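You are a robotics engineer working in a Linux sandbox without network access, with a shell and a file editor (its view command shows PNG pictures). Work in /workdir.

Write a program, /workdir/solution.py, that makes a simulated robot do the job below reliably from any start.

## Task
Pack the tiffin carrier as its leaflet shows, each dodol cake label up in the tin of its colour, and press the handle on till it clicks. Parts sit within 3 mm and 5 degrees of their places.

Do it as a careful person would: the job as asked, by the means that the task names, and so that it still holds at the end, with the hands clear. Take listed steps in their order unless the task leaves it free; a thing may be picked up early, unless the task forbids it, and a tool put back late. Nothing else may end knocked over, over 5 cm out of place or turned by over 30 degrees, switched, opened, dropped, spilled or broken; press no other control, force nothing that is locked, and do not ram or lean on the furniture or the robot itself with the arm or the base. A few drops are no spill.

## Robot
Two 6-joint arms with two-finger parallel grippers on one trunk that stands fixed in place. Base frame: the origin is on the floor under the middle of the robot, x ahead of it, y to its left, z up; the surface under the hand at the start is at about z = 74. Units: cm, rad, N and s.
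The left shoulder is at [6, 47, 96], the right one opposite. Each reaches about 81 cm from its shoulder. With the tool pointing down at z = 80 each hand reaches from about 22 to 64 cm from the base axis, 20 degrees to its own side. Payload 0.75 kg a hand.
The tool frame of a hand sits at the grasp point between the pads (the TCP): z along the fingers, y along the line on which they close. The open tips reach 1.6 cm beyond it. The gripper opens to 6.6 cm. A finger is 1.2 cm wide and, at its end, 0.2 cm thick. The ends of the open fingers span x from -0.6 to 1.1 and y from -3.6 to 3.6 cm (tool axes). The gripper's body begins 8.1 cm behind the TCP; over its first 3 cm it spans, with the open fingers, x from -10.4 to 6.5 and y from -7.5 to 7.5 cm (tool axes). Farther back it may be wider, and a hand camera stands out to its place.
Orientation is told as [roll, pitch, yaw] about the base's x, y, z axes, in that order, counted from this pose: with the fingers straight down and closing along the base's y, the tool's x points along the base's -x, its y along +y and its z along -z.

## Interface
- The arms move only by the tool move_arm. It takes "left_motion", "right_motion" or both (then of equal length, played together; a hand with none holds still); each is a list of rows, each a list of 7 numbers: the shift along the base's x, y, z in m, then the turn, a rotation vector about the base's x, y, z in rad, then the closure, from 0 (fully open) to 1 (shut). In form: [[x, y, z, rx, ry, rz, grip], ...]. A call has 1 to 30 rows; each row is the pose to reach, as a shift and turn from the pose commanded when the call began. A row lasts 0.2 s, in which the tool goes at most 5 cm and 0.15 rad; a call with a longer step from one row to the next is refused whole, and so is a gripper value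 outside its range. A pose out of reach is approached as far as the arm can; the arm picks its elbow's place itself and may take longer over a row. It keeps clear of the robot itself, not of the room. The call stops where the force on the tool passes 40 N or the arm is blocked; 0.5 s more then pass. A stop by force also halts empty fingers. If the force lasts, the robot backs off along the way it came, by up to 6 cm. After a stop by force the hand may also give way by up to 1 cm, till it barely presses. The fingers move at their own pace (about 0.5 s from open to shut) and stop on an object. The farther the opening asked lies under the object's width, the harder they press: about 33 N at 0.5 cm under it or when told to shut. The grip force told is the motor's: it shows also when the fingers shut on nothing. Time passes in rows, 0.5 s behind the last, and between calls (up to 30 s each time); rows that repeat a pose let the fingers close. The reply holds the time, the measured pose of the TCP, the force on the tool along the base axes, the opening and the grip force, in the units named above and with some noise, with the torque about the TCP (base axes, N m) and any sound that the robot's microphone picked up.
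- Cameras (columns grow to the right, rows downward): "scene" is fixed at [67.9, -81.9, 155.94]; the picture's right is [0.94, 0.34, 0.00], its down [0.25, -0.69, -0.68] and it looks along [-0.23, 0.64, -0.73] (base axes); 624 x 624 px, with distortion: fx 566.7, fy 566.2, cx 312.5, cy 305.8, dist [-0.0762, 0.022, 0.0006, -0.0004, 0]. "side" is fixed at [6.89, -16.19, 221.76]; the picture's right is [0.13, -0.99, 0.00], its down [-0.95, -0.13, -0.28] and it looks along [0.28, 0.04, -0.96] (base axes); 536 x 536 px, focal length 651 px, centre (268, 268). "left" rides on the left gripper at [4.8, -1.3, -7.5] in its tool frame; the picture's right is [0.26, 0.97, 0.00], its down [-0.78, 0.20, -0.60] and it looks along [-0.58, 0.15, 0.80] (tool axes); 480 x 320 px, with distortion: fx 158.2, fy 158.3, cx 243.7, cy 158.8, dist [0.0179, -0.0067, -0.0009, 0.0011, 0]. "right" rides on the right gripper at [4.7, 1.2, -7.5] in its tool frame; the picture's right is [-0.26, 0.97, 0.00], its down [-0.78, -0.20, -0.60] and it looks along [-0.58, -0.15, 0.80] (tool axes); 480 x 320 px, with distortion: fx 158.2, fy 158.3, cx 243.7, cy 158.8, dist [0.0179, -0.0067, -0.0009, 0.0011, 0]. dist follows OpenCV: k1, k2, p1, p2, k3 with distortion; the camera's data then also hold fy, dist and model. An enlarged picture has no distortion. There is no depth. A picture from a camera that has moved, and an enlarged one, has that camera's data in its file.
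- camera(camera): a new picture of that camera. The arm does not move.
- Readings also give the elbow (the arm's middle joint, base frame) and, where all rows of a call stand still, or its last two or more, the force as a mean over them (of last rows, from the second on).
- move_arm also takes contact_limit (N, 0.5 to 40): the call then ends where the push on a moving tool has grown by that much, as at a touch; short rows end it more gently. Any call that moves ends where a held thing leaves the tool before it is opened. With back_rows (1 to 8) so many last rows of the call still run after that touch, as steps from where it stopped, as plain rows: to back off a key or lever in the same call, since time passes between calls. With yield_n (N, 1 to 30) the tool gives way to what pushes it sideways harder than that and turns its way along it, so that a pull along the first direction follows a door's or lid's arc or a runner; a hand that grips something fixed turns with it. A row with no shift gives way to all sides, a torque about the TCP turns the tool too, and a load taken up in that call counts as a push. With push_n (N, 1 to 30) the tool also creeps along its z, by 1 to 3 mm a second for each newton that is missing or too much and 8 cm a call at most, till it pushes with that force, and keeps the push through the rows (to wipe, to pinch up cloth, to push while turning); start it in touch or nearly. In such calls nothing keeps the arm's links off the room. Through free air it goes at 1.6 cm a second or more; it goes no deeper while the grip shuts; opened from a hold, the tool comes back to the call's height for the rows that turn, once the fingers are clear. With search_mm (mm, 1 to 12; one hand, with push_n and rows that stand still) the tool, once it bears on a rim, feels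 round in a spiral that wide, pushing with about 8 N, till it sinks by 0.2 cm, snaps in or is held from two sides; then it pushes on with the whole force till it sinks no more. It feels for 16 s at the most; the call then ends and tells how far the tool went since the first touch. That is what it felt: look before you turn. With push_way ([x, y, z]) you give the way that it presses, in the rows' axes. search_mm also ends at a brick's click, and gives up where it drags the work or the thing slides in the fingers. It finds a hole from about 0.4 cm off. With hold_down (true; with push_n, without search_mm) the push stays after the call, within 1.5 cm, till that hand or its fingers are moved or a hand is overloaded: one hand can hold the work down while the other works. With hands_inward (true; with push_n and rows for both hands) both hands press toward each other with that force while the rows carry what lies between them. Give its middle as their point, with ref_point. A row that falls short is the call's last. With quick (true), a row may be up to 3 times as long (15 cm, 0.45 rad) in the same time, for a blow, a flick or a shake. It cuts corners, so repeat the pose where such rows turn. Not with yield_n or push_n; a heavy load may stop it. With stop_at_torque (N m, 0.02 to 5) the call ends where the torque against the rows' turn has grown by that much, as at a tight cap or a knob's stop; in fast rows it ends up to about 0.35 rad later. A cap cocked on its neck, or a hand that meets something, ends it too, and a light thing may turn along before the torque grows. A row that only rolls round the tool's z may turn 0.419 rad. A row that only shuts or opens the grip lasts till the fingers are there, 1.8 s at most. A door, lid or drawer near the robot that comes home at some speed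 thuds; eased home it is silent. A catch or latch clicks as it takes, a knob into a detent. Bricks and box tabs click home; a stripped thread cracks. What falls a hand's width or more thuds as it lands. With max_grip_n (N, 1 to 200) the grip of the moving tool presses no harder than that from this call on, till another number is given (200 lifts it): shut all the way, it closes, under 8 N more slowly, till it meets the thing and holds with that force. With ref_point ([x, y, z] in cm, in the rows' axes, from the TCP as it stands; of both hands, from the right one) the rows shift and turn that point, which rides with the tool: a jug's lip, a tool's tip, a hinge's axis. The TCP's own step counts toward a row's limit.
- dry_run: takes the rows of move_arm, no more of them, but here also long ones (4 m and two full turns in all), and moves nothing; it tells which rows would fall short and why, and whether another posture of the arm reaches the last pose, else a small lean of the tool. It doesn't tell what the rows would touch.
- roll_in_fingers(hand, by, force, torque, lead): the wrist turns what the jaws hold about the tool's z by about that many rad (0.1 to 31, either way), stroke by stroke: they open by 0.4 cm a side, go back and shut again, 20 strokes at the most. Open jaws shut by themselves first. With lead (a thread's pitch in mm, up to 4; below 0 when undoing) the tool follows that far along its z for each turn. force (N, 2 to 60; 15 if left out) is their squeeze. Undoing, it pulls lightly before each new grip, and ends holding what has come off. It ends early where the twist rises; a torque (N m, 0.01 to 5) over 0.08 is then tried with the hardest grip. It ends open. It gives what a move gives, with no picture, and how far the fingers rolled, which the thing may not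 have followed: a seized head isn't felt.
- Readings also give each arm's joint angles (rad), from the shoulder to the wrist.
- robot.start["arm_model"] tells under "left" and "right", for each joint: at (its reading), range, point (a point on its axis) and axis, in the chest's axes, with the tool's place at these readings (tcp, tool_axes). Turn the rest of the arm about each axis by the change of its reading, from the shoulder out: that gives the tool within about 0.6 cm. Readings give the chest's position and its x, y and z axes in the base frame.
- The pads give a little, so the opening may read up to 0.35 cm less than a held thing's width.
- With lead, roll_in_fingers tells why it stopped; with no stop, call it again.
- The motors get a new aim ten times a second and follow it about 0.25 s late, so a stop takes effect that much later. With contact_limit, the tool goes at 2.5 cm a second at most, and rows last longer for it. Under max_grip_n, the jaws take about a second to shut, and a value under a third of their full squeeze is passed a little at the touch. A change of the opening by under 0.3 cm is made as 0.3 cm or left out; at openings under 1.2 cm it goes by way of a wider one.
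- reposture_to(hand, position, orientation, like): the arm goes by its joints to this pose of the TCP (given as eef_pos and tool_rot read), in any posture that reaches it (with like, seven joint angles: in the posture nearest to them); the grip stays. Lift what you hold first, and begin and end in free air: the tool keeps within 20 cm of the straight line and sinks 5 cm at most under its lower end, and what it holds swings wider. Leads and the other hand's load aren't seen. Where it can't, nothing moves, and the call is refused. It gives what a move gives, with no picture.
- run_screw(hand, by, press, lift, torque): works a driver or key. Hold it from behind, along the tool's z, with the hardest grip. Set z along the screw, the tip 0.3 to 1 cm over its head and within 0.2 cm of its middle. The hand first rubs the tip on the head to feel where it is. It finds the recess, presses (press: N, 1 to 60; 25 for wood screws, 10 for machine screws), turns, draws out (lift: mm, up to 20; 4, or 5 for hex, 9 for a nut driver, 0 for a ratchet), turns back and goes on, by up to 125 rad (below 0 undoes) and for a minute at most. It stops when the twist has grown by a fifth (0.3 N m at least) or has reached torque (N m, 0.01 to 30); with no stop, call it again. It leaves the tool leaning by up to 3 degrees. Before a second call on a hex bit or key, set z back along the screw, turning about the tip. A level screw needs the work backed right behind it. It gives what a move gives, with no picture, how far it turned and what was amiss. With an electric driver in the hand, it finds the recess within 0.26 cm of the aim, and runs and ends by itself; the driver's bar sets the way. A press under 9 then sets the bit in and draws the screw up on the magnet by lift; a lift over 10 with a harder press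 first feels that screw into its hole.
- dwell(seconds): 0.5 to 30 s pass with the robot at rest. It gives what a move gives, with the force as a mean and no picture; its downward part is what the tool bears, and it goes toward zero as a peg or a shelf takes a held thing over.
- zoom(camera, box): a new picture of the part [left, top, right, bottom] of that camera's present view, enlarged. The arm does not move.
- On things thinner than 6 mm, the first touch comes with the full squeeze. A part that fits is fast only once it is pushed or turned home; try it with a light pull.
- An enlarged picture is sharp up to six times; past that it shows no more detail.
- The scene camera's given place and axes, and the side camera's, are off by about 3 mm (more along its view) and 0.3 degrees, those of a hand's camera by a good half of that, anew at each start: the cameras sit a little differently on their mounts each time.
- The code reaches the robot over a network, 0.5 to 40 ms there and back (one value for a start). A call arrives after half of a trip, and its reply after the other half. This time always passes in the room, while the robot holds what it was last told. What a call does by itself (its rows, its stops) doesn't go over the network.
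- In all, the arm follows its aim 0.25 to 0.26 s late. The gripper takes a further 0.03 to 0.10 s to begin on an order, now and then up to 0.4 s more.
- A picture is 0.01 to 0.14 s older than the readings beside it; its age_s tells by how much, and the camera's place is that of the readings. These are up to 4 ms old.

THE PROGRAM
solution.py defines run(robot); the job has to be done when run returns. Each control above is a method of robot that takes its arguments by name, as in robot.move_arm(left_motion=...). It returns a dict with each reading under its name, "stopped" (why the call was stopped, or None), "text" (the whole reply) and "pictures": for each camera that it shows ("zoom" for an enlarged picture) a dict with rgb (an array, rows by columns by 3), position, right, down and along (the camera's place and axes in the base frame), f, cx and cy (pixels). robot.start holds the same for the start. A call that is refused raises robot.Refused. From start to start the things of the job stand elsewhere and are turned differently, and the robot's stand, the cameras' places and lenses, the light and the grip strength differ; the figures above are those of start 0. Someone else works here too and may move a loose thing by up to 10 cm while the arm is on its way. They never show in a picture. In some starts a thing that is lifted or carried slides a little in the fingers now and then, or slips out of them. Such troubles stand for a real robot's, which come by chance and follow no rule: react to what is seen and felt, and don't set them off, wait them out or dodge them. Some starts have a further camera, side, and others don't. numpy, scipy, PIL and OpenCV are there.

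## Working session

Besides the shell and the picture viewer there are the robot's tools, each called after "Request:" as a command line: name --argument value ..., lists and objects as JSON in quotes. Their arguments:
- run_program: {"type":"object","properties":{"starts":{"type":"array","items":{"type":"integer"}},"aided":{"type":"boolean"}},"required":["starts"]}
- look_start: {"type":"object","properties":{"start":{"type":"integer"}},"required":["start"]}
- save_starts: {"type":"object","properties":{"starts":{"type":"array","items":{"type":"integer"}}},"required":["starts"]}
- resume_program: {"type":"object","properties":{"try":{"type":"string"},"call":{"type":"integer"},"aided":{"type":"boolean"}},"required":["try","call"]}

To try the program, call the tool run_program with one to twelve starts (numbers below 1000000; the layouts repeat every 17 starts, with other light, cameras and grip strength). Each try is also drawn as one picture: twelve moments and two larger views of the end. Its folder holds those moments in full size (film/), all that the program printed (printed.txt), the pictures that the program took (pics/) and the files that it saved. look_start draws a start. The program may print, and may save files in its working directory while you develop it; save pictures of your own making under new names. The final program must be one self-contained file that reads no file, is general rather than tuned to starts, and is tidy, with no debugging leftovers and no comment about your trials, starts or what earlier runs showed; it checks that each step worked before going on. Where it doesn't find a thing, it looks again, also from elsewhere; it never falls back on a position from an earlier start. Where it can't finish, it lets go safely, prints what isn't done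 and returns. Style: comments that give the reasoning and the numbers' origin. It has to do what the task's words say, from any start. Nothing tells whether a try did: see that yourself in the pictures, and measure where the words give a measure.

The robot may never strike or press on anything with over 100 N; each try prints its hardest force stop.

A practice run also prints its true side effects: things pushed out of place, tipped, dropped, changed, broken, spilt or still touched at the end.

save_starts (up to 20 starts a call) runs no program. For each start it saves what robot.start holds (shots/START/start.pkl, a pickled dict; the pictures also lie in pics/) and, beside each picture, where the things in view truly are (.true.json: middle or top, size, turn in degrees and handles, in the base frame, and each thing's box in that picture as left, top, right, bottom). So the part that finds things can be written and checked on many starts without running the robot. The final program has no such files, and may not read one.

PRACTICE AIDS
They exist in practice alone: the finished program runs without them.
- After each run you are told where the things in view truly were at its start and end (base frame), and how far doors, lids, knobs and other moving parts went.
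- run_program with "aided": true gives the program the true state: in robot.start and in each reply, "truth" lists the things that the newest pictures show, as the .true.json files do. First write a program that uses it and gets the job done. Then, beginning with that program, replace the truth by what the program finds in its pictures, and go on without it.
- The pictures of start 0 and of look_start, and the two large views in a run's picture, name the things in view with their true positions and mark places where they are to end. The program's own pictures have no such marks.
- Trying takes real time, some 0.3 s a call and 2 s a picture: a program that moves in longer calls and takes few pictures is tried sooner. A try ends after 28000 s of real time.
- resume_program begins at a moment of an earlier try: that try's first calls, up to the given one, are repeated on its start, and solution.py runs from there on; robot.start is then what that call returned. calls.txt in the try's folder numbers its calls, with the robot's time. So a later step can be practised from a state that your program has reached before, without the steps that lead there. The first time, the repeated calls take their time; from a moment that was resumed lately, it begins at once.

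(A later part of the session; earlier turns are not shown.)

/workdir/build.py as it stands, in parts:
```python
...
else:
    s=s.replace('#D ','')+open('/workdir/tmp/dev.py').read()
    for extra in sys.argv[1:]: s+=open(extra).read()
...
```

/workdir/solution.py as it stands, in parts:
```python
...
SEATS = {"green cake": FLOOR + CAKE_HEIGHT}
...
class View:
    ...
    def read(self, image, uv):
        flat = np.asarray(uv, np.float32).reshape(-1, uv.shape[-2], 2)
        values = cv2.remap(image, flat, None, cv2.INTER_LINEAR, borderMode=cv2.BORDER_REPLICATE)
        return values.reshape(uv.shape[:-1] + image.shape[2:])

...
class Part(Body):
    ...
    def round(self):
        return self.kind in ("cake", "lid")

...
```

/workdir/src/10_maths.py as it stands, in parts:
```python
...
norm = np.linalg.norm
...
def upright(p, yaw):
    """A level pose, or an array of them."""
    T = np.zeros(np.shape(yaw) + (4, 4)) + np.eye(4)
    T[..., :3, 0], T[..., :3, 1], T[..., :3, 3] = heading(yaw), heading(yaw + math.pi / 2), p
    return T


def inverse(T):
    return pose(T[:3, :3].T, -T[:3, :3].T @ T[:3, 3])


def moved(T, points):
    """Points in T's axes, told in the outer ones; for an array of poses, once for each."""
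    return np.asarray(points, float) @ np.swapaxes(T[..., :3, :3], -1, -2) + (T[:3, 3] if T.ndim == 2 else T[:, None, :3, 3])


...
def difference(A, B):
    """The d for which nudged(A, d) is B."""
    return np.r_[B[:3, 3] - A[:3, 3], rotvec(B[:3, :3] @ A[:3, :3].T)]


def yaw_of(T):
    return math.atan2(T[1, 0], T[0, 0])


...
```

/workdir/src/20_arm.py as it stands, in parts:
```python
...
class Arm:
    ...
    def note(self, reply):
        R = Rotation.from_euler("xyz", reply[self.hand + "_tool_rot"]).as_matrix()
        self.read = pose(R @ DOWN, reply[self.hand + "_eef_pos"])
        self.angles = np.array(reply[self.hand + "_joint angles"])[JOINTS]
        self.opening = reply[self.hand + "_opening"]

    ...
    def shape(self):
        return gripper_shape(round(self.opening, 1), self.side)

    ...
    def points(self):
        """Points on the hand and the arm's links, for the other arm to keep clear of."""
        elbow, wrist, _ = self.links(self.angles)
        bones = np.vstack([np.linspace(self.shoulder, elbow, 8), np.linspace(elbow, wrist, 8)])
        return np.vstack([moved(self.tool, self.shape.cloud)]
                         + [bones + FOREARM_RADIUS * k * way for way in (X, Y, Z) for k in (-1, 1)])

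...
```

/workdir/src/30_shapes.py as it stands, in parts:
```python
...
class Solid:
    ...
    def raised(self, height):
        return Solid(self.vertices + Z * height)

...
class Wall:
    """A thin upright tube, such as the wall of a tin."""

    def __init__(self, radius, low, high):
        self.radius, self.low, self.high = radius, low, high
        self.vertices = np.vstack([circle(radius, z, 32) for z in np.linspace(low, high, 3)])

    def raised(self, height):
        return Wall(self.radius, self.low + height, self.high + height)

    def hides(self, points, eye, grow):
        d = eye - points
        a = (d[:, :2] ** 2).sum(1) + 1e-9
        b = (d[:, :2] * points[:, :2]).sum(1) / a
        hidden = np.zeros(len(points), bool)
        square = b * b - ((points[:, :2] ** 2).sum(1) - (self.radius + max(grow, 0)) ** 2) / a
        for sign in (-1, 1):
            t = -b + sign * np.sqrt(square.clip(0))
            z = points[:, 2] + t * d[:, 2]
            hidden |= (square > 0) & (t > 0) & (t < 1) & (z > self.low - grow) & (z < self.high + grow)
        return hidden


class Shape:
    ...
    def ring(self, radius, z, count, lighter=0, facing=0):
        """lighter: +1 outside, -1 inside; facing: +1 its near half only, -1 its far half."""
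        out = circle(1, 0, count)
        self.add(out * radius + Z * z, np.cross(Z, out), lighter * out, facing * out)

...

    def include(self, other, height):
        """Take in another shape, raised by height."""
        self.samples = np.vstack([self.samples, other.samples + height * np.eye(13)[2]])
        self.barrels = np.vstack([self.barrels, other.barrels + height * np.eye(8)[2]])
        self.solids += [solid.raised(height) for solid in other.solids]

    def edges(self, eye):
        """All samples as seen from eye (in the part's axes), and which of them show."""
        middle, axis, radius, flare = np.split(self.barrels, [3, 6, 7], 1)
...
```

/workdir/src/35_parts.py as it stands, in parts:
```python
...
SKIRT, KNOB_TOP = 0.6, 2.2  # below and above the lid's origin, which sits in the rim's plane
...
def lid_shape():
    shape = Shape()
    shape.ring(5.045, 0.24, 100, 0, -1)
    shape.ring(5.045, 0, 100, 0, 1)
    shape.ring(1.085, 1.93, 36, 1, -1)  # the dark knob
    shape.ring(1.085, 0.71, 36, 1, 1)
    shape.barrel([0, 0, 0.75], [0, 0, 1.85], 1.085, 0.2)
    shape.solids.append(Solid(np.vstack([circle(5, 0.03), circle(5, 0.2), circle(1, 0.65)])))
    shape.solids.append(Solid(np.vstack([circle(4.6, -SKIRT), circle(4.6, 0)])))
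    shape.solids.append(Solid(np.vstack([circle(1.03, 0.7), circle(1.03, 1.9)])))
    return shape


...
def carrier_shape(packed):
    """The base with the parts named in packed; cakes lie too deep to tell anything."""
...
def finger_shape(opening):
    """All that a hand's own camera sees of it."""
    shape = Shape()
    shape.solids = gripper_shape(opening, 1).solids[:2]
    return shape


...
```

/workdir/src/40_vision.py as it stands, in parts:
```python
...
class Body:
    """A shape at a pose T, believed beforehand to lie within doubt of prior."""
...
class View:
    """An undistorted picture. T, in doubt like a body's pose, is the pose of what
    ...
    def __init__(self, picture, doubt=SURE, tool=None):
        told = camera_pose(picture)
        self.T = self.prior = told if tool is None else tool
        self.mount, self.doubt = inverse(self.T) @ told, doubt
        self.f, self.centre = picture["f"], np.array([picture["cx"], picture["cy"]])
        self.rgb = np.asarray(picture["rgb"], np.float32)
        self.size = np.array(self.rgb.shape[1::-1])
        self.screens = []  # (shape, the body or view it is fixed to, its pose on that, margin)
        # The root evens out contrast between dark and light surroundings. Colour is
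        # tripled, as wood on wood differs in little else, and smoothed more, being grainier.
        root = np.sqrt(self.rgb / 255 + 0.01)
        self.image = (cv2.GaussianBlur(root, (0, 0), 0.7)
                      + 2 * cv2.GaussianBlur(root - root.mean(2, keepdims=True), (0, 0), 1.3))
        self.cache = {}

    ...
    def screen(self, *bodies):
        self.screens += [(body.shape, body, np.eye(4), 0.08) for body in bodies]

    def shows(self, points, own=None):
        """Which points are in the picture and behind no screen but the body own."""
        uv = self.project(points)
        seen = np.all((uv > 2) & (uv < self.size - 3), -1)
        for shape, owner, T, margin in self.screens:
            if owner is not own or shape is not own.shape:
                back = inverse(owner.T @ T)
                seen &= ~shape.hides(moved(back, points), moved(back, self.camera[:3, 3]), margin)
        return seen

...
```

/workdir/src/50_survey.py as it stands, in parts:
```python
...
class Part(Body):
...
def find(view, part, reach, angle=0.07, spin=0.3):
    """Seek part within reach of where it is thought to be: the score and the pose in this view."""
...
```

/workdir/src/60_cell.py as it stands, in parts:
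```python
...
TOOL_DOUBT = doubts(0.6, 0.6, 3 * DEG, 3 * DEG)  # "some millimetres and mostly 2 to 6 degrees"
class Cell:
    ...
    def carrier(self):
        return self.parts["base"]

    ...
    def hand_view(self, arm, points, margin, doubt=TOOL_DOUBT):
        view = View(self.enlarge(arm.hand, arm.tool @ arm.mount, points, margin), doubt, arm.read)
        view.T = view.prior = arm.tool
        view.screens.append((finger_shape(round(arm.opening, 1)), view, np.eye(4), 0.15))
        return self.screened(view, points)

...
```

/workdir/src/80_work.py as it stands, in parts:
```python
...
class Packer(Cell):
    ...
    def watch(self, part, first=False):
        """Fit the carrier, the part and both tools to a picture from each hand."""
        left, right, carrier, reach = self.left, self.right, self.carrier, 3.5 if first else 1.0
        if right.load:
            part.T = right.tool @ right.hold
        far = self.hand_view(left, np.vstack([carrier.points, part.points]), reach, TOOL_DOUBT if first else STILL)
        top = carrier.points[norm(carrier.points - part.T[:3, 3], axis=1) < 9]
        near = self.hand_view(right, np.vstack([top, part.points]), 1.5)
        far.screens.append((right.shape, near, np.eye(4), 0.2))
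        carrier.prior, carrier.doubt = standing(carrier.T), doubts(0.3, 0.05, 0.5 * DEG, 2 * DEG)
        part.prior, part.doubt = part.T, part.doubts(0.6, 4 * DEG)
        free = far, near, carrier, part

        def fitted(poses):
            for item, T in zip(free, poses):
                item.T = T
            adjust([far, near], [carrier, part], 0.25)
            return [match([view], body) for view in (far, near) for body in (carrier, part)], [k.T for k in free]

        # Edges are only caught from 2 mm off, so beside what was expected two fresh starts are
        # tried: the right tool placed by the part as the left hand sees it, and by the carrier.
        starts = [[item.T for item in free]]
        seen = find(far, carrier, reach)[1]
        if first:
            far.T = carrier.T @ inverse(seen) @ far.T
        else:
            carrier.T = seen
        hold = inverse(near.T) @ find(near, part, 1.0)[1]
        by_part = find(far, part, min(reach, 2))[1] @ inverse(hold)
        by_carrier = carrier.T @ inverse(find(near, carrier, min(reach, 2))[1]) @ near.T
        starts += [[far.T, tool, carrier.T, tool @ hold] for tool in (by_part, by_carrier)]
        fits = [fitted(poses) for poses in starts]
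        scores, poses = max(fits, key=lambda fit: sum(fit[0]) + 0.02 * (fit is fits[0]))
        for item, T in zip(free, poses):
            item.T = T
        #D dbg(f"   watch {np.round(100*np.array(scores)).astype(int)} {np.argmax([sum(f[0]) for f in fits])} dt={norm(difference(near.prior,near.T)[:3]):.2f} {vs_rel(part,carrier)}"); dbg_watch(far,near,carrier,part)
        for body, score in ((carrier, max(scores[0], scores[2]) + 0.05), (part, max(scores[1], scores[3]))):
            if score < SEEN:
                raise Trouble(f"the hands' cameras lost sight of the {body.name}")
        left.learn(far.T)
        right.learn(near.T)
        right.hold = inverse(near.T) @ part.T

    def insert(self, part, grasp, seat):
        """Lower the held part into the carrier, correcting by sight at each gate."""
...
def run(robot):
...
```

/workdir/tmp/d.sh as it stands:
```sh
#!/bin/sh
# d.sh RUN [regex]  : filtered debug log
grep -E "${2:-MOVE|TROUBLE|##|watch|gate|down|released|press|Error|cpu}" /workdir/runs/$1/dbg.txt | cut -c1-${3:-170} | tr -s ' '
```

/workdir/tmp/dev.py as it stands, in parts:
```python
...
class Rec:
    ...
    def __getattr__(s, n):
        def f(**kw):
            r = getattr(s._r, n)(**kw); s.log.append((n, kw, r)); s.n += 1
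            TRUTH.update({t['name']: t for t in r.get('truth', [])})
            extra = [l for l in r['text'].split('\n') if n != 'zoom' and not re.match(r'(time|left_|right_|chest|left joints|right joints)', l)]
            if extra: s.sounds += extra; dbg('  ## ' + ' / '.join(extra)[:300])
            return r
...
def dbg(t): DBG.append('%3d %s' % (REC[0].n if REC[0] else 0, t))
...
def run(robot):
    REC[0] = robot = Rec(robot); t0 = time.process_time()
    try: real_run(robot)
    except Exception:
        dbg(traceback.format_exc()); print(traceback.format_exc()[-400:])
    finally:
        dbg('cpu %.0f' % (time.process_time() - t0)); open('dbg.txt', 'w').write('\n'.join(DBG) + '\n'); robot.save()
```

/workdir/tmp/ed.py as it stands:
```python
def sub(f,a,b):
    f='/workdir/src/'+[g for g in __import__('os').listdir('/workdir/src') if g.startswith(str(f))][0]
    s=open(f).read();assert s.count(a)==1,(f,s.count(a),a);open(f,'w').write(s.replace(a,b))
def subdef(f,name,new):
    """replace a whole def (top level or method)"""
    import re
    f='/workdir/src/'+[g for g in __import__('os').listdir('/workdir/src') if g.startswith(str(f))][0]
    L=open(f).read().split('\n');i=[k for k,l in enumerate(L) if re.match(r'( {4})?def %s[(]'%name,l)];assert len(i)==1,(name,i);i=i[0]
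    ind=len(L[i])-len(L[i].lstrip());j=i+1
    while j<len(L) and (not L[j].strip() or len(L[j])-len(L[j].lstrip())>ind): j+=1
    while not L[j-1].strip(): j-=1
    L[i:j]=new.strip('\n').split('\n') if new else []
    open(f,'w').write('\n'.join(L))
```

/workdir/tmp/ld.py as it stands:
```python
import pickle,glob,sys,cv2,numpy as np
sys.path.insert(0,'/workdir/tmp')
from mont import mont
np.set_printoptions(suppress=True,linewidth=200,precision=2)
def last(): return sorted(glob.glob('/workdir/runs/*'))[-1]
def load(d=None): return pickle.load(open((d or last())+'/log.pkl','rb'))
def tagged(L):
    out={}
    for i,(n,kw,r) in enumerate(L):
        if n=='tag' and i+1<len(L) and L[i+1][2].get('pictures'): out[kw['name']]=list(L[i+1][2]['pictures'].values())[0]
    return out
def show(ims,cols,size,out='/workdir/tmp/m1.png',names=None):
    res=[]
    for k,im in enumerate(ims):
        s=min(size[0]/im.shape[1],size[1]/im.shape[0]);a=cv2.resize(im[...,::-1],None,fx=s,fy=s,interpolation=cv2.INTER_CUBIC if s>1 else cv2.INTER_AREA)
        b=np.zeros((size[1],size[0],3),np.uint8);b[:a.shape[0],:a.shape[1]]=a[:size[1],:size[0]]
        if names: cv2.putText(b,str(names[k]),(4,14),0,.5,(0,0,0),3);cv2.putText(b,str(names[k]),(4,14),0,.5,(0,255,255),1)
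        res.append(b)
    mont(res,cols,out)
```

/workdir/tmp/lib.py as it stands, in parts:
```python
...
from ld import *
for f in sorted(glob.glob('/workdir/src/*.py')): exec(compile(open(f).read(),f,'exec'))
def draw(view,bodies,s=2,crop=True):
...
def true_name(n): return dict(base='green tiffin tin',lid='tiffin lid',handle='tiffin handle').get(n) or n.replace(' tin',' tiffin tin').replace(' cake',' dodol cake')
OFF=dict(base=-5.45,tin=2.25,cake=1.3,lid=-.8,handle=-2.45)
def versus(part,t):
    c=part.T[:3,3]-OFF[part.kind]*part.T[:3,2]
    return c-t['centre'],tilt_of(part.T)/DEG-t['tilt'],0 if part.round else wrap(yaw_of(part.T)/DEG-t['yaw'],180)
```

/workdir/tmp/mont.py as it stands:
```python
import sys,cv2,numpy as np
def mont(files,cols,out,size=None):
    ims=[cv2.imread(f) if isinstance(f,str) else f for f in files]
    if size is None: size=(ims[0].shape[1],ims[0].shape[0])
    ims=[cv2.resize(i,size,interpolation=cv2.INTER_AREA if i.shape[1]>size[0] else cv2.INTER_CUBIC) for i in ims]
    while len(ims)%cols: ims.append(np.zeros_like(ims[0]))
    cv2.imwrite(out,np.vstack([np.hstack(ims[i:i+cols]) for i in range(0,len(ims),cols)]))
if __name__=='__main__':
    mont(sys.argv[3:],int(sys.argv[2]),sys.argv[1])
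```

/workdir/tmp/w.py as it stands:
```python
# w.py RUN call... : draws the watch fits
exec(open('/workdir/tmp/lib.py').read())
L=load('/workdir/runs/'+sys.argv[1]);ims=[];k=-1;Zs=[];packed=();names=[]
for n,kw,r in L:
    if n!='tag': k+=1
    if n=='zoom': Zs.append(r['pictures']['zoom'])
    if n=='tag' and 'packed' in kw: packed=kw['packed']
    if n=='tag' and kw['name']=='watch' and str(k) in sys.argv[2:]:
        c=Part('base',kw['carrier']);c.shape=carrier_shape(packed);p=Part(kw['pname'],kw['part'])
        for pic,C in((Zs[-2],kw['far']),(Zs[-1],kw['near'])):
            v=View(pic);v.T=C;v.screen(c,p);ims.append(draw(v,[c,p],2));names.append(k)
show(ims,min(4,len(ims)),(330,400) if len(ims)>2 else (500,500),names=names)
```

```bash
cd /workdir && cp solution.py tmp/sol_012.py && cat > tmp/tr.py <<'E'
# tr.py RUN name from to : true place of a part relative to the base, call by call
exec(open('/workdir/tmp/lib.py').read())
L=[e for e in load('/workdir/runs/'+sys.argv[1]) if e[0]!='tag'];T={};nm=sys.argv[2];last=None
for i,(n,kw,r) in enumerate(L):
    T.update({t['name']:t for t in r.get('truth',[])})
    if int(sys.argv[3])<=i<=int(sys.argv[4]) and n!='zoom':
        t,b=T[true_name(nm)],T[true_name('base')];h='left' if 'left_motion' in kw else 'right'
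        d=np.array(t['centre'])-b['centre']+[0,0,5.45+OFF[nm.split()[-1]]-SEATS.get(nm,0)]
        print(i,h[0],len(kw.get(h+'_motion',[])),d.round(1),'t%d/%d'%(t['tilt'],b['tilt']),'o',r[h+'_opening'],r[h+'_finger_force'],np.round(r[h+'_eef_pos'],1),np.round(r[h+'_wrist_force']).astype(int))
E
python tmp/tr.py 012_start11 "purple cake" 498 508 | tr -s ' '; python tmp/tr.py 012_start11 "red cake" 372 381 | tr -s ' '; python tmp/tr.py 012_start11 handle 652 680 | tr -s ' '; tmp/d.sh 012_start16 "." | sed -n 17,32p; ls runs/012_start0/film | tail -3
```

```text
498 r 4 [-0.3 0. 0.1] t0/0 o 5.43 5.7 [ 42. -15. 89.6] [1 0 1]
499 r 3 [-0.3 0. 0. ] t0/0 o 5.92 0.0 [ 42. -15. 89.6] [2 2 2]
500 r 5 [-0.3 0. 0. ] t0/0 o 5.92 0.1 [ 42.2 -15. 91.6] [ 1 0 -5]
501 r 6 [-0.3 0. 0. ] t0/0 o 5.92 0.1 [ 42.3 -14.9 97.4] [ 2 1 -4]
504 l 30 [-0.3 0. 0. ] t0/0 o 6.58 0.0 [ 10.4 19.8 104.8] [ 1 -7 1]
505 l 2 [-0.3 0. 0. ] t0/0 o 6.58 0.0 [ 10.5 20. 104.1] [ 0 -8 3]
506 r 30 [-0.3 0. 0. ] t0/0 o 5.92 0.1 [ 13.8 -18. 104.2] [2 7 3]
507 r 6 [-0.3 0. 0. ] t0/0 o 5.92 0.0 [ 11.1 -19.8 103.8] [2 6 1]
508 r 3 [-0.3 0. 0. ] t0/0 o 6.6 0.1 [ 11.1 -19.8 103.8] [0 2 1]
372 r 5 [0.2 0. 0.3] t2/0 o 5.5 3.3 [ 42.7 -14.9 85.8] [0 0 2]
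373 r 3 [0.3 0.1 0. ] t0/0 o 6.01 0.0 [ 42.7 -14.9 85.6] [2 2 2]
374 r 5 [0.3 0.1 0. ] t0/0 o 6.01 0.1 [ 42.6 -14.9 87.6] [ 2 1 -4]
375 r 9 [0.3 0.1 0. ] t0/0 o 6.01 0.1 [ 42.9 -14.7 97.1] [ 1 2 -4]
378 l 30 [0.3 0.1 0. ] t0/0 o 6.58 0.1 [ 10.6 19.6 104.6] [ 1 -8 1]
379 l 2 [0.3 0.1 0. ] t0/0 o 6.58 0.1 [ 10.5 19.8 104. ] [ 1 -7 3]
380 r 30 [0.3 0.1 0. ] t0/0 o 6.01 0.0 [ 13.5 -17.7 104.4] [2 7 2]
381 r 6 [0.3 0.1 0. ] t0/0 o 6.01 0.0 [ 10.8 -19.8 103.9] [2 7 2]
652 r 3 [0. 0. 0.2] t0/0 o 3.38 0.0 [ 42.6 -15.7 96.8] [-2 0 3]
653 r 5 [0. 0. 0.2] t0/0 o 3.38 0.1 [ 44. -17.2 97.2] [-12 -3 1]
654 r 6 [0. 0. 0.2] t0/0 o 3.38 0.0 [ 47.7 -20.5 98.1] [-5 -1 1]
657 r 17 [0. 0. 0.2] t0/0 o 3.38 0.0 [ 42.3 -14.5 106. ] [12 10 4]
658 r 3 [0. 0. 0.2] t0/0 o 6.58 0.1 [ 42.2 -14.5 106.1] [-2 -2 -4]
659 r 3 [0. 0. 0.2] t0/0 o 6.58 0.1 [ 42.6 -14.8 106.2] [13 10 5]
661 r 6 [0. 0. 0.2] t0/0 o 6.58 0.1 [ 42.6 -14.4 101.3] [1 1 4]
663 r 3 [0. 0. 0.2] t0/0 o 3.38 0.0 [ 42.6 -14.4 101.2] [-1 -1 2]
664 r 4 [0. 0. 0.2] t0/0 o 3.38 0.0 [ 42.6 -14.6 99.3] [10 8 3]
665 r 5 [0. 0. 0.2] t0/0 o 3.38 0.0 [ 42.6 -14.6 97.3] [10 8 2]
666 r 3 [0. 0. 0.2] t0/0 o 1.63 33.2 [ 42.6 -14.6 97.2] [10 9 3]
667 r 11 [0.1 0.1 0.1] t0/0 o 1.62 33.2 [ 42.7 -14.6 97.2] [ 2 3 11]
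670 r 11 [0. 0. 0.] t0/0 o 1.36 32.3 [ 42.9 -14.5 96.3] [-2 0 20]
673 r 11 [ 0. 0. -0.] t0/0 o 1.03 33.0 [ 42.9 -14.4 94.6] [ 0 1 32]
676 r 3 [ 0. 0. -0.] t0/0 o 3.39 0.0 [ 43.7 -15.1 94.6] [-2 -5 25]
677 r 6 [ 0. 0. -0.] t0/0 o 3.42 0.0 [ 42.6 -14.9 97. ] [ 0 -1 -3]
678 r 6 [ 0. 0. -0.] t0/0 o 3.42 0.1 [ 42.8 -14.8 102. ] [-6 -5 -4]
679 l 30 [ 0. 0. -0.] t0/0 o 6.58 0.0 [ 10.4 19.6 104.5] [ 1 -7 1]
680 l 2 [ 0. 0. -0.] t0/0 o 6.58 0.1 [ 10.5 19.8 104.2] [ 1 -7 3]
 31 survey: boards=2 missing=[] ['handle vs[-6.1 46.1 0.0 t92/89 y44]']
 32 MOVE purple cake right final=False lean=11 level=False [ 53.8 -21.8 77.1] -> [ 42.5 -18. 76.6] vs[-0.6 0.2 -0.0 t11/11 y0]
 32 travel right n=35 least=1.8 ends=2.2 top=104 to [ 53.8 -20.2 85.7]
 37 sight purple cake 0.81 d=(0.16 -0.09 -0.16|0.8 -0.1 -0.0)
 37 err=(-0.32 0.10 -0.05|-1.3 -0.3 -0.0) vs[-0.6 0.1 -0.1 t10/11 y0]
 39 sight purple cake 0.79 d=(0.11 0.05 0.03|-0.1 0.1 -0.0)
 39 err=(-0.38 0.07 -0.07|-1.1 -0.3 -0.0) vs[-0.5 0.1 -0.1 t10/11 y0]
 42 at grasp d=(-0.03 0.01 0.16|-0.0 -0.1 -0.1)
 43 opening 5.53 force 3.8
 45 hold purple cake 0.74 d=(0.11 0.14 -0.05|0.5 0.5 -0.0) vs[-0.6 -0.0 -0.0 t11/11 y0]
 45 travel right n=13 least=0.4 ends=2.0 top=85 to [ 42.5 -18.2 80. ]
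 45 TROUBLE the right arm has no clear way
 46 ## right hand out of reach, approached as far as the arm can: row 13 (row 13: the arm is stretched; short by 1.4 cm and 0.0 rad)
 46 travel right n=8 least=2.2 ends=2.2 top=98 to [ 53.8 -22. 80.9]
 48 hold purple cake 0.73 d=(0.01 0.01 0.01|0.1 0.1 -0.0) vs[-0.5 0.1 -0.1 t10/10 y0]
 50 put d=(-0.04 -0.01 0.20|0.1 -0.3 -0.1)
09_879s.png
10_1030s.png
11_1148s.png
```

```bash
cd /workdir && python -c "
import cv2
a=cv2.imread('runs/012_start0/film.png');print(a.shape);cv2.imwrite('tmp/m1.png',a[600:,:])"
```

```text
(1000, 1280, 3)
```

View /workdir/tmp/m1.png

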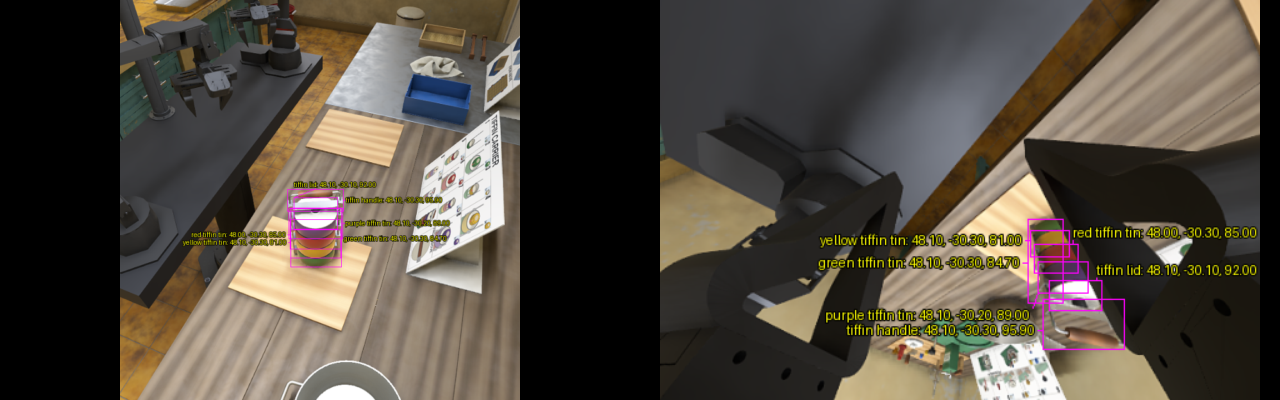

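```bash
cd /workdir && for r in 012_start0 012_start11; do awk '/MOVE/{m=$3" "$4} /watch/{ if (match($0,/rel\[[^ ]+ [^ ]+ [^ ]+/)) {split(substr($0,RSTART+4,RLENGTH-4),a," "); if (a[1]^2+a[2]^2>0.04 || a[3]^2>0.06) print m,$0}}' runs/$r/dbg.txt | tr -s ' '; done
```

```text
green cake 95 watch [63 45 48 51] 0 dt=0.10 rel[0.08 0.01 0.25 t1/0 y0]
yellow tin 165 watch [54 61 54 62] 0 dt=0.01 rel[0.20 -0.14 -0.16 t0/0 y1]
yellow cake 226 watch [50 35 46 66] 2 dt=0.38 rel[0.18 -0.22 0.22 t3/0 y0]
yellow cake 235 watch [53 46 43 57] 2 dt=0.30 rel[0.24 0.05 0.07 t2/0 y0]
red cake 411 watch [47 58 21 71] 1 dt=0.49 rel[0.05 -0.22 0.08 t2/0 y0]
red cake 434 watch [52 56 23 64] 1 dt=0.47 rel[0.17 -0.42 -0.34 t0/0 y0]
purple cake 512 watch [47 34 44 64] 2 dt=0.57 rel[-0.14 0.16 0.34 t1/0 y0]
purple cake 515 watch [47 44 32 66] 0 dt=0.19 rel[-0.13 0.20 0.18 t1/0 y0]
lid right 560 watch [43 38 67 73] 0 dt=0.21 rel[-0.29 0.62 0.19 t5/0 y0]
green cake 77 watch [43 47 21 74] 1 dt=0.46 rel[0.36 -0.26 0.04 t3/0 y0]
lid right 581 watch [42 52 58 78] 1 dt=0.26 rel[-0.26 0.15 0.15 t3/0 y0]
handle right 675 watch [51 34 58 53] 2 dt=0.26 rel[0.16 0.13 0.16 t0/0 y-0]
```

```bash
cd /workdir && python tmp/w.py 012_start0 434 560 226 512
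```

```text
(no output)
```

View /workdir/tmp/m1.png

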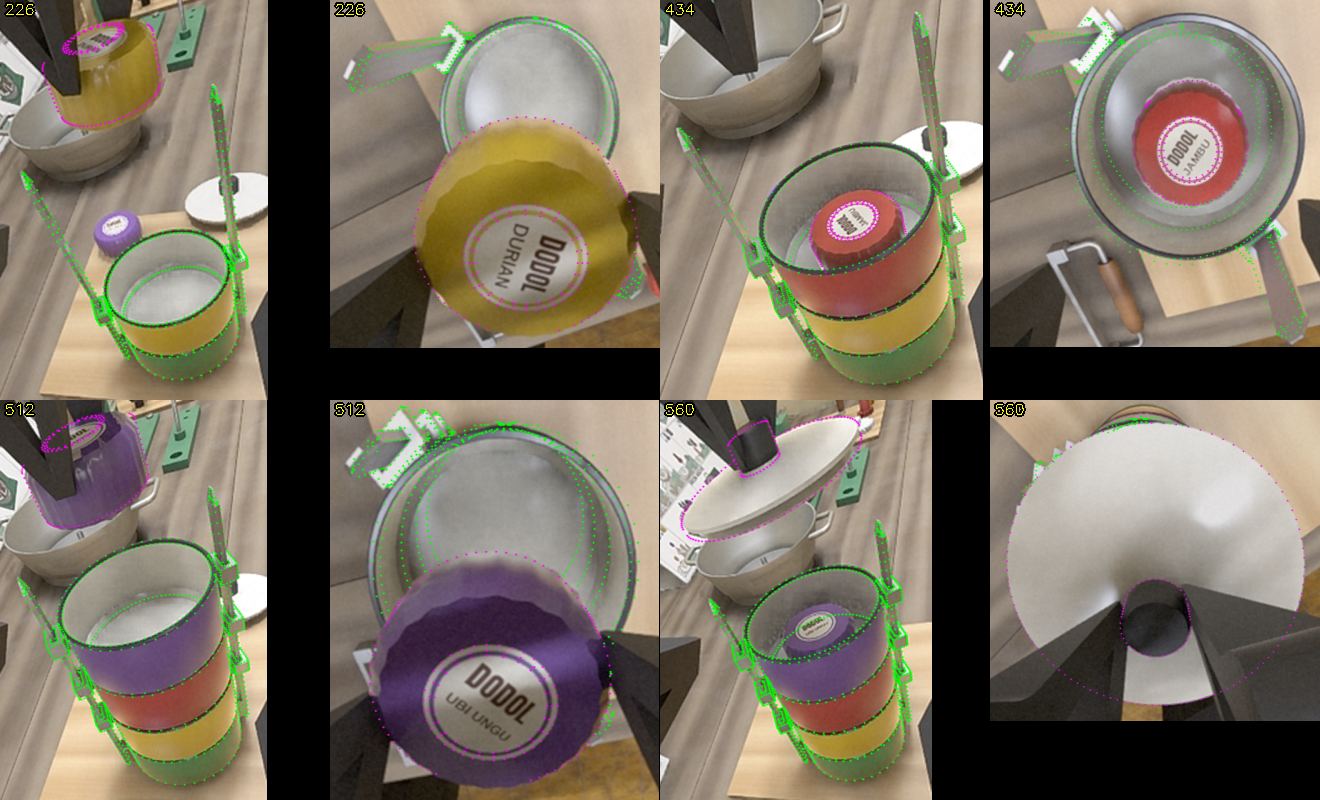

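```bash
cd /workdir && cat > tmp/hw.py <<'E'
# hw.py RUN [-v] : replays every watch of a try with the present code
exec(open('/workdir/tmp/lib.py').read());import time
L=load('/workdir/runs/'+sys.argv[1]);Zs=[]
class RB:
    start=L[0][2];q=[]
    def zoom(s,**kw): return dict(pictures=dict(zoom=s.q.pop(0)))
c=Packer(RB());k=-1;first=True;shut=False;rng=np.random.default_rng(0);R={};t0=time.time();last=None
_m=match;SC=[]
for n,kw,r in L:
    if n!='tag': k+=1
    if n=='zoom': Zs.append(r['pictures']['zoom'])
    elif n=='move_arm':
        for a in c.arms: a.note(r)
        if 'right_motion' in kw: shut=kw['right_motion'][-1][6]==1
    elif n=='tag' and kw['name']=='survey':
        c.boards,c.packed=kw['boards'],kw['packed'];c.parts={m:Part(m,T) for m,T in kw['parts'].items()};c.carrier.shape=carrier_shape(c.packed);first=True;free=False
    elif n=='tag' and kw['name']=='watch':
        p=c.parts[kw['pname']];a=c.right
        if first:
            a.error=difference(a.read,kw['tool'])+rng.normal(size=6)*[.3,.3,.2,.015,.015,.01];c.left.error=np.zeros(6);a.hold=inverse(kw['tool'])@kw['part']
        if not shut and not free: p.T=upright(c.carrier.T[:3,3]+Z*SEATS[p.name],yaw_of(p.T));free=True
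        a.load=None if free else p;RB.q=Zs[-2:]
        try: sc=c.watch(p,first)
        except Trouble as e: print(k,e);continue
        first=False;t,u=kw['truth'][true_name(p.name)],kw['truth'][true_name('base')]
        e=versus(p,t)[0]-versus(c.carrier,u)[0];R.setdefault(p.kind+'*'*free,[]).append([norm(e[:2]),abs(e[2]),abs(versus(p,t)[1]),abs(versus(p,t)[2]-versus(c.carrier,u)[2])*(not p.round)]);SC.append(sc)
        if norm(e[:2])>.22: print(k,p.name,e.round(2),np.round(sc,2),end='; ')
print()
for m,v in R.items(): v=np.array(v);print(m,len(v),'rms',np.sqrt((v**2).mean(0)).round(2),'max',v.max(0).round(2))
SC=np.array(SC);print('min carrier',SC[:,[0,2]].max(1).min().round(2),'part',SC[:,[1,3]].max(1).min().round(2),'mean',SC.mean(0),'%ds'%(time.time()-t0))
E
cat > tmp/par.sh <<'E'
#!/bin/bash
# par.sh script run... : two at a time
cd /workdir; export OMP_NUM_THREADS=1 OPENBLAS_NUM_THREADS=1; s=$1; shift
printf '%s\n' "$@" | xargs -P2 -I{} sh -c "python tmp/$s {} > tmp/o_{}.txt 2>&1"
for r in "$@"; do echo "== $r"; cat tmp/o_$r.txt | tr -s ' '; rm tmp/o_$r.txt; done
E
chmod +x tmp/par.sh; cat > tmp/e1.py <<'E'
from ed import *
sub(30,'''    """A thin upright tube, such as the wall of a tin."""''','''    """A thin upright tube with a floor: a tin."""''')
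sub(30,'''        hidden = np.zeros(len(points), bool)
        square =''','''        t = (self.low + 0.6 - points[:, 2]) / (d[:, 2] + 1e-9)  # 0.6: just over the rim of a tin below
        hidden = (t > 0) & (t < 1) & (norm((points + t[:, None] * d)[:, :2], axis=1) < self.radius)
        square =''')
sub(35,'''    shape.ring(1.085, 1.93''','''    shape.ring(4.62, -SKIRT, 72, 0, 1)
    shape.ring(1.085, 1.93''')
sub(80,'''        right.hold = inverse(near.T) @ part.T
''','''        right.hold = inverse(near.T) @ part.T
        #D return scores
''')
E
cd tmp; python e1.py; cd ..; sed -i "s/exec(compile(open(f).read(),f,'exec'))/exec(compile(open(f).read().replace('#D return','return'),f,'exec'))/" tmp/lib.py; tmp/par.sh hw.py 012_start0 012_start11
```

```text
Still running in the background as job /tmp/bash_jobs.1000/7f4ae664d967 (pid 3597).
```

```bash
cd /workdir && ps aux --sort=-%cpu | head -5 | cut -c1-150; free -m; ls -la runs/012_start0/log.pkl; du -sh runs; df -h /workdir | tail -1; cat tmp/o_*.txt
```

```text
USER       PID %CPU %MEM    VSZ   RSS TTY      STAT START   TIME COMMAND
root        51  4.1  0.0      0     0 ?        S    18:40   7:15 [kswapd0]
root         1  0.2  0.3  65868 13416 ?        S<Ll 18:40   0:27 /process_api --firecracker-init --addr 0.0.0.0:2024 --max-ws-buffer-size 32768 --bloc
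               total        used        free      shared  buff/cache   available
Mem:            3984        1715        2333          13         120        2269
Swap:              0           0           0
-rw-r--r-- 1 agent agent 171915863 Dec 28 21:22 runs/012_start0/log.pkl
1.1G	runs
/dev/vda        252G  2.6G   79G   4% /
```

```bash
cd /workdir && kill -- -$(cat /tmp/bash_jobs.1000/7f4ae664d967/pid); cat > tmp/e1.py <<'E'
from ed import *
sub(40,'''        self.screens = []  # (shape, the body or view it is fixed to, its pose on that, margin)
''','''        self.screens = []  # (shape, the body or view whose pose it has or None for this view, margin)
''')
sub(40,"(body.shape, body, np.eye(4), 0.08)","(body.shape, body, 0.08)")
sub(40,'''        for shape, owner, T, margin in self.screens:
            if owner is not own or shape is not own.shape:
                back = inverse(owner.T @ T)
''','''        for shape, owner, margin in self.screens:
            if (owner or self) is not own:
                back = inverse((owner or self).T)
''')
sub(60,"view, np.eye(4), 0.15))","None, 0.15))")
sub(80,"near, np.eye(4), 0.2))","near, 0.2))")
E
cd tmp; python e1.py; cd ..
python - <<'E'
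s=open('tmp/dev.py').read()
s=s.replace("s.log.append((n, kw, r)); s.n += 1","s.log.append((n, kw, dict(r, pictures={c: dict(p, rgb=cv2.imencode('.png', p['rgb'])[1].tobytes()) for c, p in r.get('pictures', {}).items()}))); s.n += 1")
s=s.replace("dbg('cpu %.0f' % (time.process_time() - t0))","dbg('cpu %.0f mem %d' % (time.process_time() - t0, __import__('resource').getrusage(0).ru_maxrss // 1024))")
open('tmp/dev.py','w').write(s)
s=open('tmp/ld.py').read()
s=s.replace("def load(d=None): return pickle.load(open((d or last())+'/log.pkl','rb'))","""class Pic(dict):
    def __getitem__(s,k):
        v=dict.__getitem__(s,k)
        return cv2.imdecode(np.frombuffer(v,np.uint8),1) if isinstance(v,bytes) else v
def load(d=None):
    L=pickle.load(open((d or last())+'/log.pkl','rb'))
    for n,kw,r in L:
        if r.get('pictures'): r['pictures']={c:Pic(p) for c,p in r['pictures'].items()}
    return L""")
open('tmp/ld.py','w').write(s)
E
timeout 560 tmp/par.sh hw.py 012_start0 012_start11
```

```text
== 012_start0
165 yellow tin [ 0.18 -0.15 -0.16] [0.54 0.61 0.6 0.62]; 226 yellow cake [ 0.08 -0.42 0.04] [0.53 0.52 0.16 0.66]; 411 red cake [ 0.03 -0.35 0.04] [0.51 0.58 0.19 0.71]; 414 red cake [ 0.06 -0.33 0.02] [0.52 0.57 0.22 0.68]; 418 red cake [ 0.04 -0.39 -0.14] [0.56 0.57 0.23 0.69]; 509 purple cake [-0.22 0.53 0.28] [0.48 0.37 0.48 0.65]; 512 purple cake [0. 0.68 0.09] [0.49 0.18 0.48 0.64]; 515 purple cake [0.04 0.78 0.26] [0.49 0.26 0.46 0.66]; 527 purple cake [ 0.05 -0.34 -0.12] [0.49 0.4 0.34 0.58]; 
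cake 26 rms [0.3 0.17 1.65 0. ] max [0.78 0.28 4.4 0. ]
cake* 4 rms [0.09 0.03 1.27 0. ] max [0.13 0.04 1.77 0. ]
tin 25 rms [0.11 0.08 0.51 0.95] max [0.23 0.23 1.06 2.5 ]
tin* 3 rms [0.09 0.06 0.71 1.49] max [0.14 0.1 0.85 2.18]
lid 6 rms [0.1 0.1 0.5 0. ] max [0.15 0.22 0.89 0. ]
lid* 1 rms [0.04 0.07 0.13 0. ] max [0.04 0.07 0.13 0. ]
handle 4 rms [0.08 0.03 0.23 0.36] max [0.13 0.04 0.4 0.54]
handle* 4 rms [0.07 0.06 0.65 0.7 ] max [0.1 0.08 0.93 1.2 ]
min carrier 0.46 part 0.44 mean [0.53 0.53 0.5 0.62] 137s
== 012_start11
77 green cake [ 0.36 -0.29 0.06] [0.43 0.48 0.16 0.75]; 
cake 23 rms [0.12 0.1 1.11 0. ] max [0.46 0.19 2.33 0. ]
cake* 4 rms [0.05 0.13 1.97 0. ] max [0.06 0.25 2.66 0. ]
tin 26 rms [0.1 0.08 0.51 1.01] max [0.19 0.22 0.9 3.38]
tin* 3 rms [0.06 0.02 0.33 0.19] max [0.07 0.04 0.52 0.29]
lid 5 rms [0.08 0.07 0.59 0. ] max [0.13 0.11 0.76 0. ]
lid* 1 rms [0.02 0.09 0.19 0. ] max [0.02 0.09 0.19 0. ]
handle 6 rms [0.13 0.08 0.68 0.74] max [0.17 0.1 0.9 1.32]
handle* 4 rms [0.14 0.06 1.56 0.89] max [0.19 0.11 2.68 1.2 ]
min carrier 0.43 part 0.51 mean [0.51 0.52 0.52 0.67] 141s
```

```bash
cd /workdir && cat > tmp/a6.py <<'E'
exec(open('/workdir/tmp/lib.py').read())
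L=load('/workdir/runs/'+sys.argv[1]);ims=[];k=-1;Zs=[];names=[]
for n,kw,r in L:
    if n!='tag': k+=1
    if n=='zoom': Zs.append(r['pictures']['zoom'])
    if n=='tag' and 'packed' in kw: packed=kw['packed']
    if n=='tag' and kw['name']=='watch' and str(k) in sys.argv[2:]:
        out=[]
        for pic,C in((Zs[-2],kw['far']),(Zs[-1],kw['near'])):
            c=Part('base',kw['carrier']);c.shape=carrier_shape(packed);p=Part(kw['pname'],kw['part'])
            v=View(pic);v.T=C;v.screen(c,p)
            if pic is Zs[-1]: v.screens.append((finger_shape(5.5),Body(None,kw['tool']),.15))
            s1,c.T=find(v,c,1.);s2,p.T=find(v,p,1.)
            rel=inverse(c.T)@p.T;t,u=kw['truth'][true_name(p.name)],kw['truth'][true_name('base')]
            e=kw['carrier'][:3,:3]@(moved(rel,-OFF[p.kind]*Z)-5.45*Z)-(np.array(t['centre'])-u['centre'])
            print(k,'%.2f %.2f'%(s1,s2),'err',e.round(2),'dc',difference(kw['carrier'],c.T)*[1,1,1,57,57,57],'dp',difference(kw['part'],p.T)*[1,1,1,57,57,57])
            ims.append(draw(v,[c,p],2));names.append(k)
show(ims,4,(330,380),names=names)
E
python tmp/a6.py 012_start0 411 515 | tr -s ' '
```

```text
411 0.51 0.42 err [ 0.1 -0.39 -0.01] dc [-0. 0.01 0.01 -0.05 -0.02 0.23] dp [ 0.05 -0.15 -0.07 0.17 0.21 -0. ]
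411 0.43 0.71 err [ 0.14 -0.71 0.71] dc [ 1. -0.97 -0.61 -4.35 -3.23 1.13] dp [-0. 0. -0.01 -0.04 0. 0. ]
515 0.49 0.39 err [ 0.22 -0.39 -0.1 ] dc [-0. 0. 0. 0.02 -0.01 -0.13] dp [ 0.31 -0.58 -0.28 -0.54 -1.59 0. ]
515 0.42 0.67 err [0.56 0.54 0.62] dc [-0.02 0.55 -0.45 2.69 -2.06 2.92] dp [-0.01 0. -0.01 0.3 0.31 0. ]
```

View /workdir/tmp/m1.png

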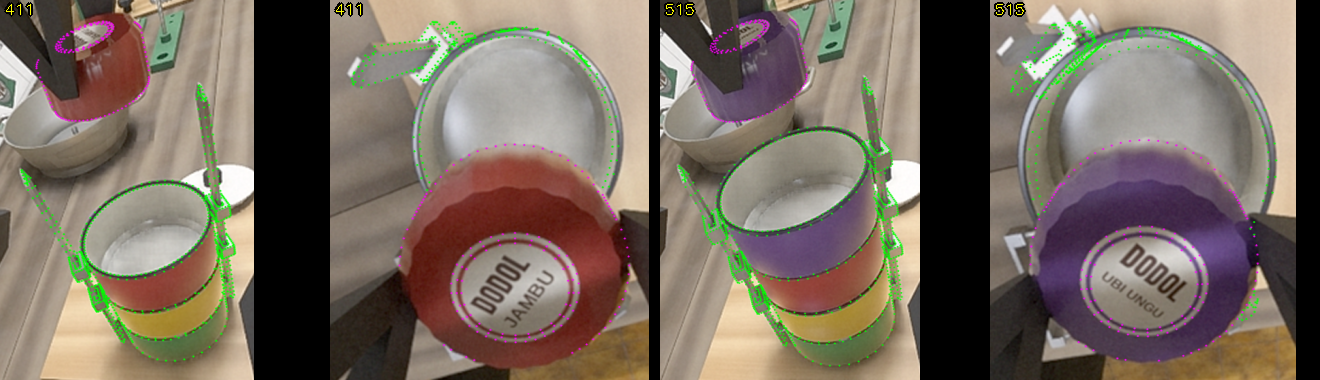

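```bash
cd /workdir && cat > tmp/e1.py <<'E'
from ed import *
subdef(30,'include','''
    def include(self, other, height):
        """Take in another shape, raised by height. It has some play, so its small keyed edges count less."""
        kept = (other.samples[:, 12] == 0) | (np.arange(len(other.samples)) % 5 == 0)
        self.samples = np.vstack([self.samples, other.samples[kept] + height * np.eye(13)[2]])
        self.barrels = np.vstack([self.barrels, other.barrels + height * np.eye(8)[2]])
        self.solids += [solid.raised(height) for solid in other.solids]
''')
sub(80,'''        near = self.hand_view(right, np.vstack([top, part.points]), 1.5)
''','''        near = self.hand_view(right, np.vstack([top, part.points]), 1.5, TOOL_DOUBT / (1 if first else 2))
''')
sub(80,'''        seen = find(far, carrier, reach)[1]
''','''        seen = find(far, carrier, reach, 0.04)[1]
''')
sub(80,"inverse(find(near, carrier, min(reach, 2))[1])","inverse(find(near, carrier, min(reach, 2), 0.025)[1])")
E
cd tmp; python e1.py; cd ..; timeout 560 tmp/par.sh hw.py 012_start0 012_start11
```

```text
== 012_start0
165 yellow tin [ 0.18 -0.15 -0.15] [0.54 0.62 0.6 0.62]; 226 yellow cake [ 0.29 -0.1 0.16] [0.55 0.3 0.47 0.67]; 229 yellow cake [ 0.24 -0.05 0.16] [0.56 0.29 0.44 0.66]; 249 yellow cake [ 0.18 -0.17 -0.1 ] [0.58 0.51 0.5 0.62]; 411 red cake [-0.15 0.19 0.28] [0.55 0.47 0.32 0.7 ]; 509 purple cake [ 0.04 -0.32 0.05] [0.54 0.53 0.15 0.67]; 512 purple cake [ 0.1 -0.44 -0.02] [0.55 0.56 0.19 0.64]; 519 purple cake [-0. -0.31 -0.07] [0.56 0.41 0.29 0.63]; 560 lid [-0.11 0.31 0.26] [0.5 0.49 0.41 0.72]; 657 handle [-0.5 -0.09 0.34] [0.55 0.23 0.41 0.43]; 
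cake 26 rms [0.18 0.15 1.2 0. ] max [0.45 0.28 3. 0. ]
cake* 4 rms [0.15 0.06 2.04 0. ] max [0.25 0.1 2.55 0. ]
tin 25 rms [0.1 0.08 0.54 1.05] max [0.23 0.22 1.12 2.66]
tin* 3 rms [0.1 0.07 0.68 0.72] max [0.15 0.11 0.87 1.12]
lid 6 rms [0.14 0.14 0.85 0. ] max [0.33 0.26 1.59 0. ]
lid* 1 rms [0.08 0.14 0.29 0. ] max [0.08 0.14 0.29 0. ]
handle 4 rms [0.11 0.02 0.36 0.38] max [0.17 0.04 0.59 0.58]
handle* 4 rms [0.26 0.18 2.88 1.44] max [0.51 0.34 4.54 2.34]
min carrier 0.48 part 0.43 mean [0.56 0.53 0.5 0.62] 131s
== 012_start11
77 green cake [ 0.37 -0.26 0.05] [0.43 0.47 0.22 0.74]; 155 yellow tin [ 0.13 0.38 -0.09] [0.4 0.49 0.27 0.66]; 159 yellow tin [ 0.03 0.23 -0.07] [0.43 0.51 0.44 0.65]; 486 purple cake [ 0.02 -0.31 0.02] [0.54 0.3 0.52 0.75]; 489 purple cake [ 0.09 -0.27 0.05] [0.55 0.27 0.51 0.75]; 
cake 23 rms [0.16 0.09 1.43 0. ] max [0.46 0.19 3.96 0. ]
cake* 4 rms [0.04 0.05 1.82 0. ] max [0.05 0.06 2.66 0. ]
tin 26 rms [0.15 0.06 0.45 1.15] max [0.4 0.12 0.89 3.62]
tin* 3 rms [0.05 0.03 0.58 0.87] max [0.05 0.04 0.77 1.47]
lid 5 rms [0.1 0.09 0.63 0. ] max [0.16 0.12 0.82 0. ]
lid* 1 rms [0.02 0.09 0.21 0. ] max [0.02 0.09 0.21 0. ]
handle 6 rms [0.12 0.06 0.53 1.16] max [0.16 0.09 0.89 1.87]
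handle* 4 rms [0.09 0.04 1.31 1.74] max [0.13 0.06 1.53 2.12]
min carrier 0.4 part 0.53 mean [0.53 0.51 0.52 0.66] 139s
```

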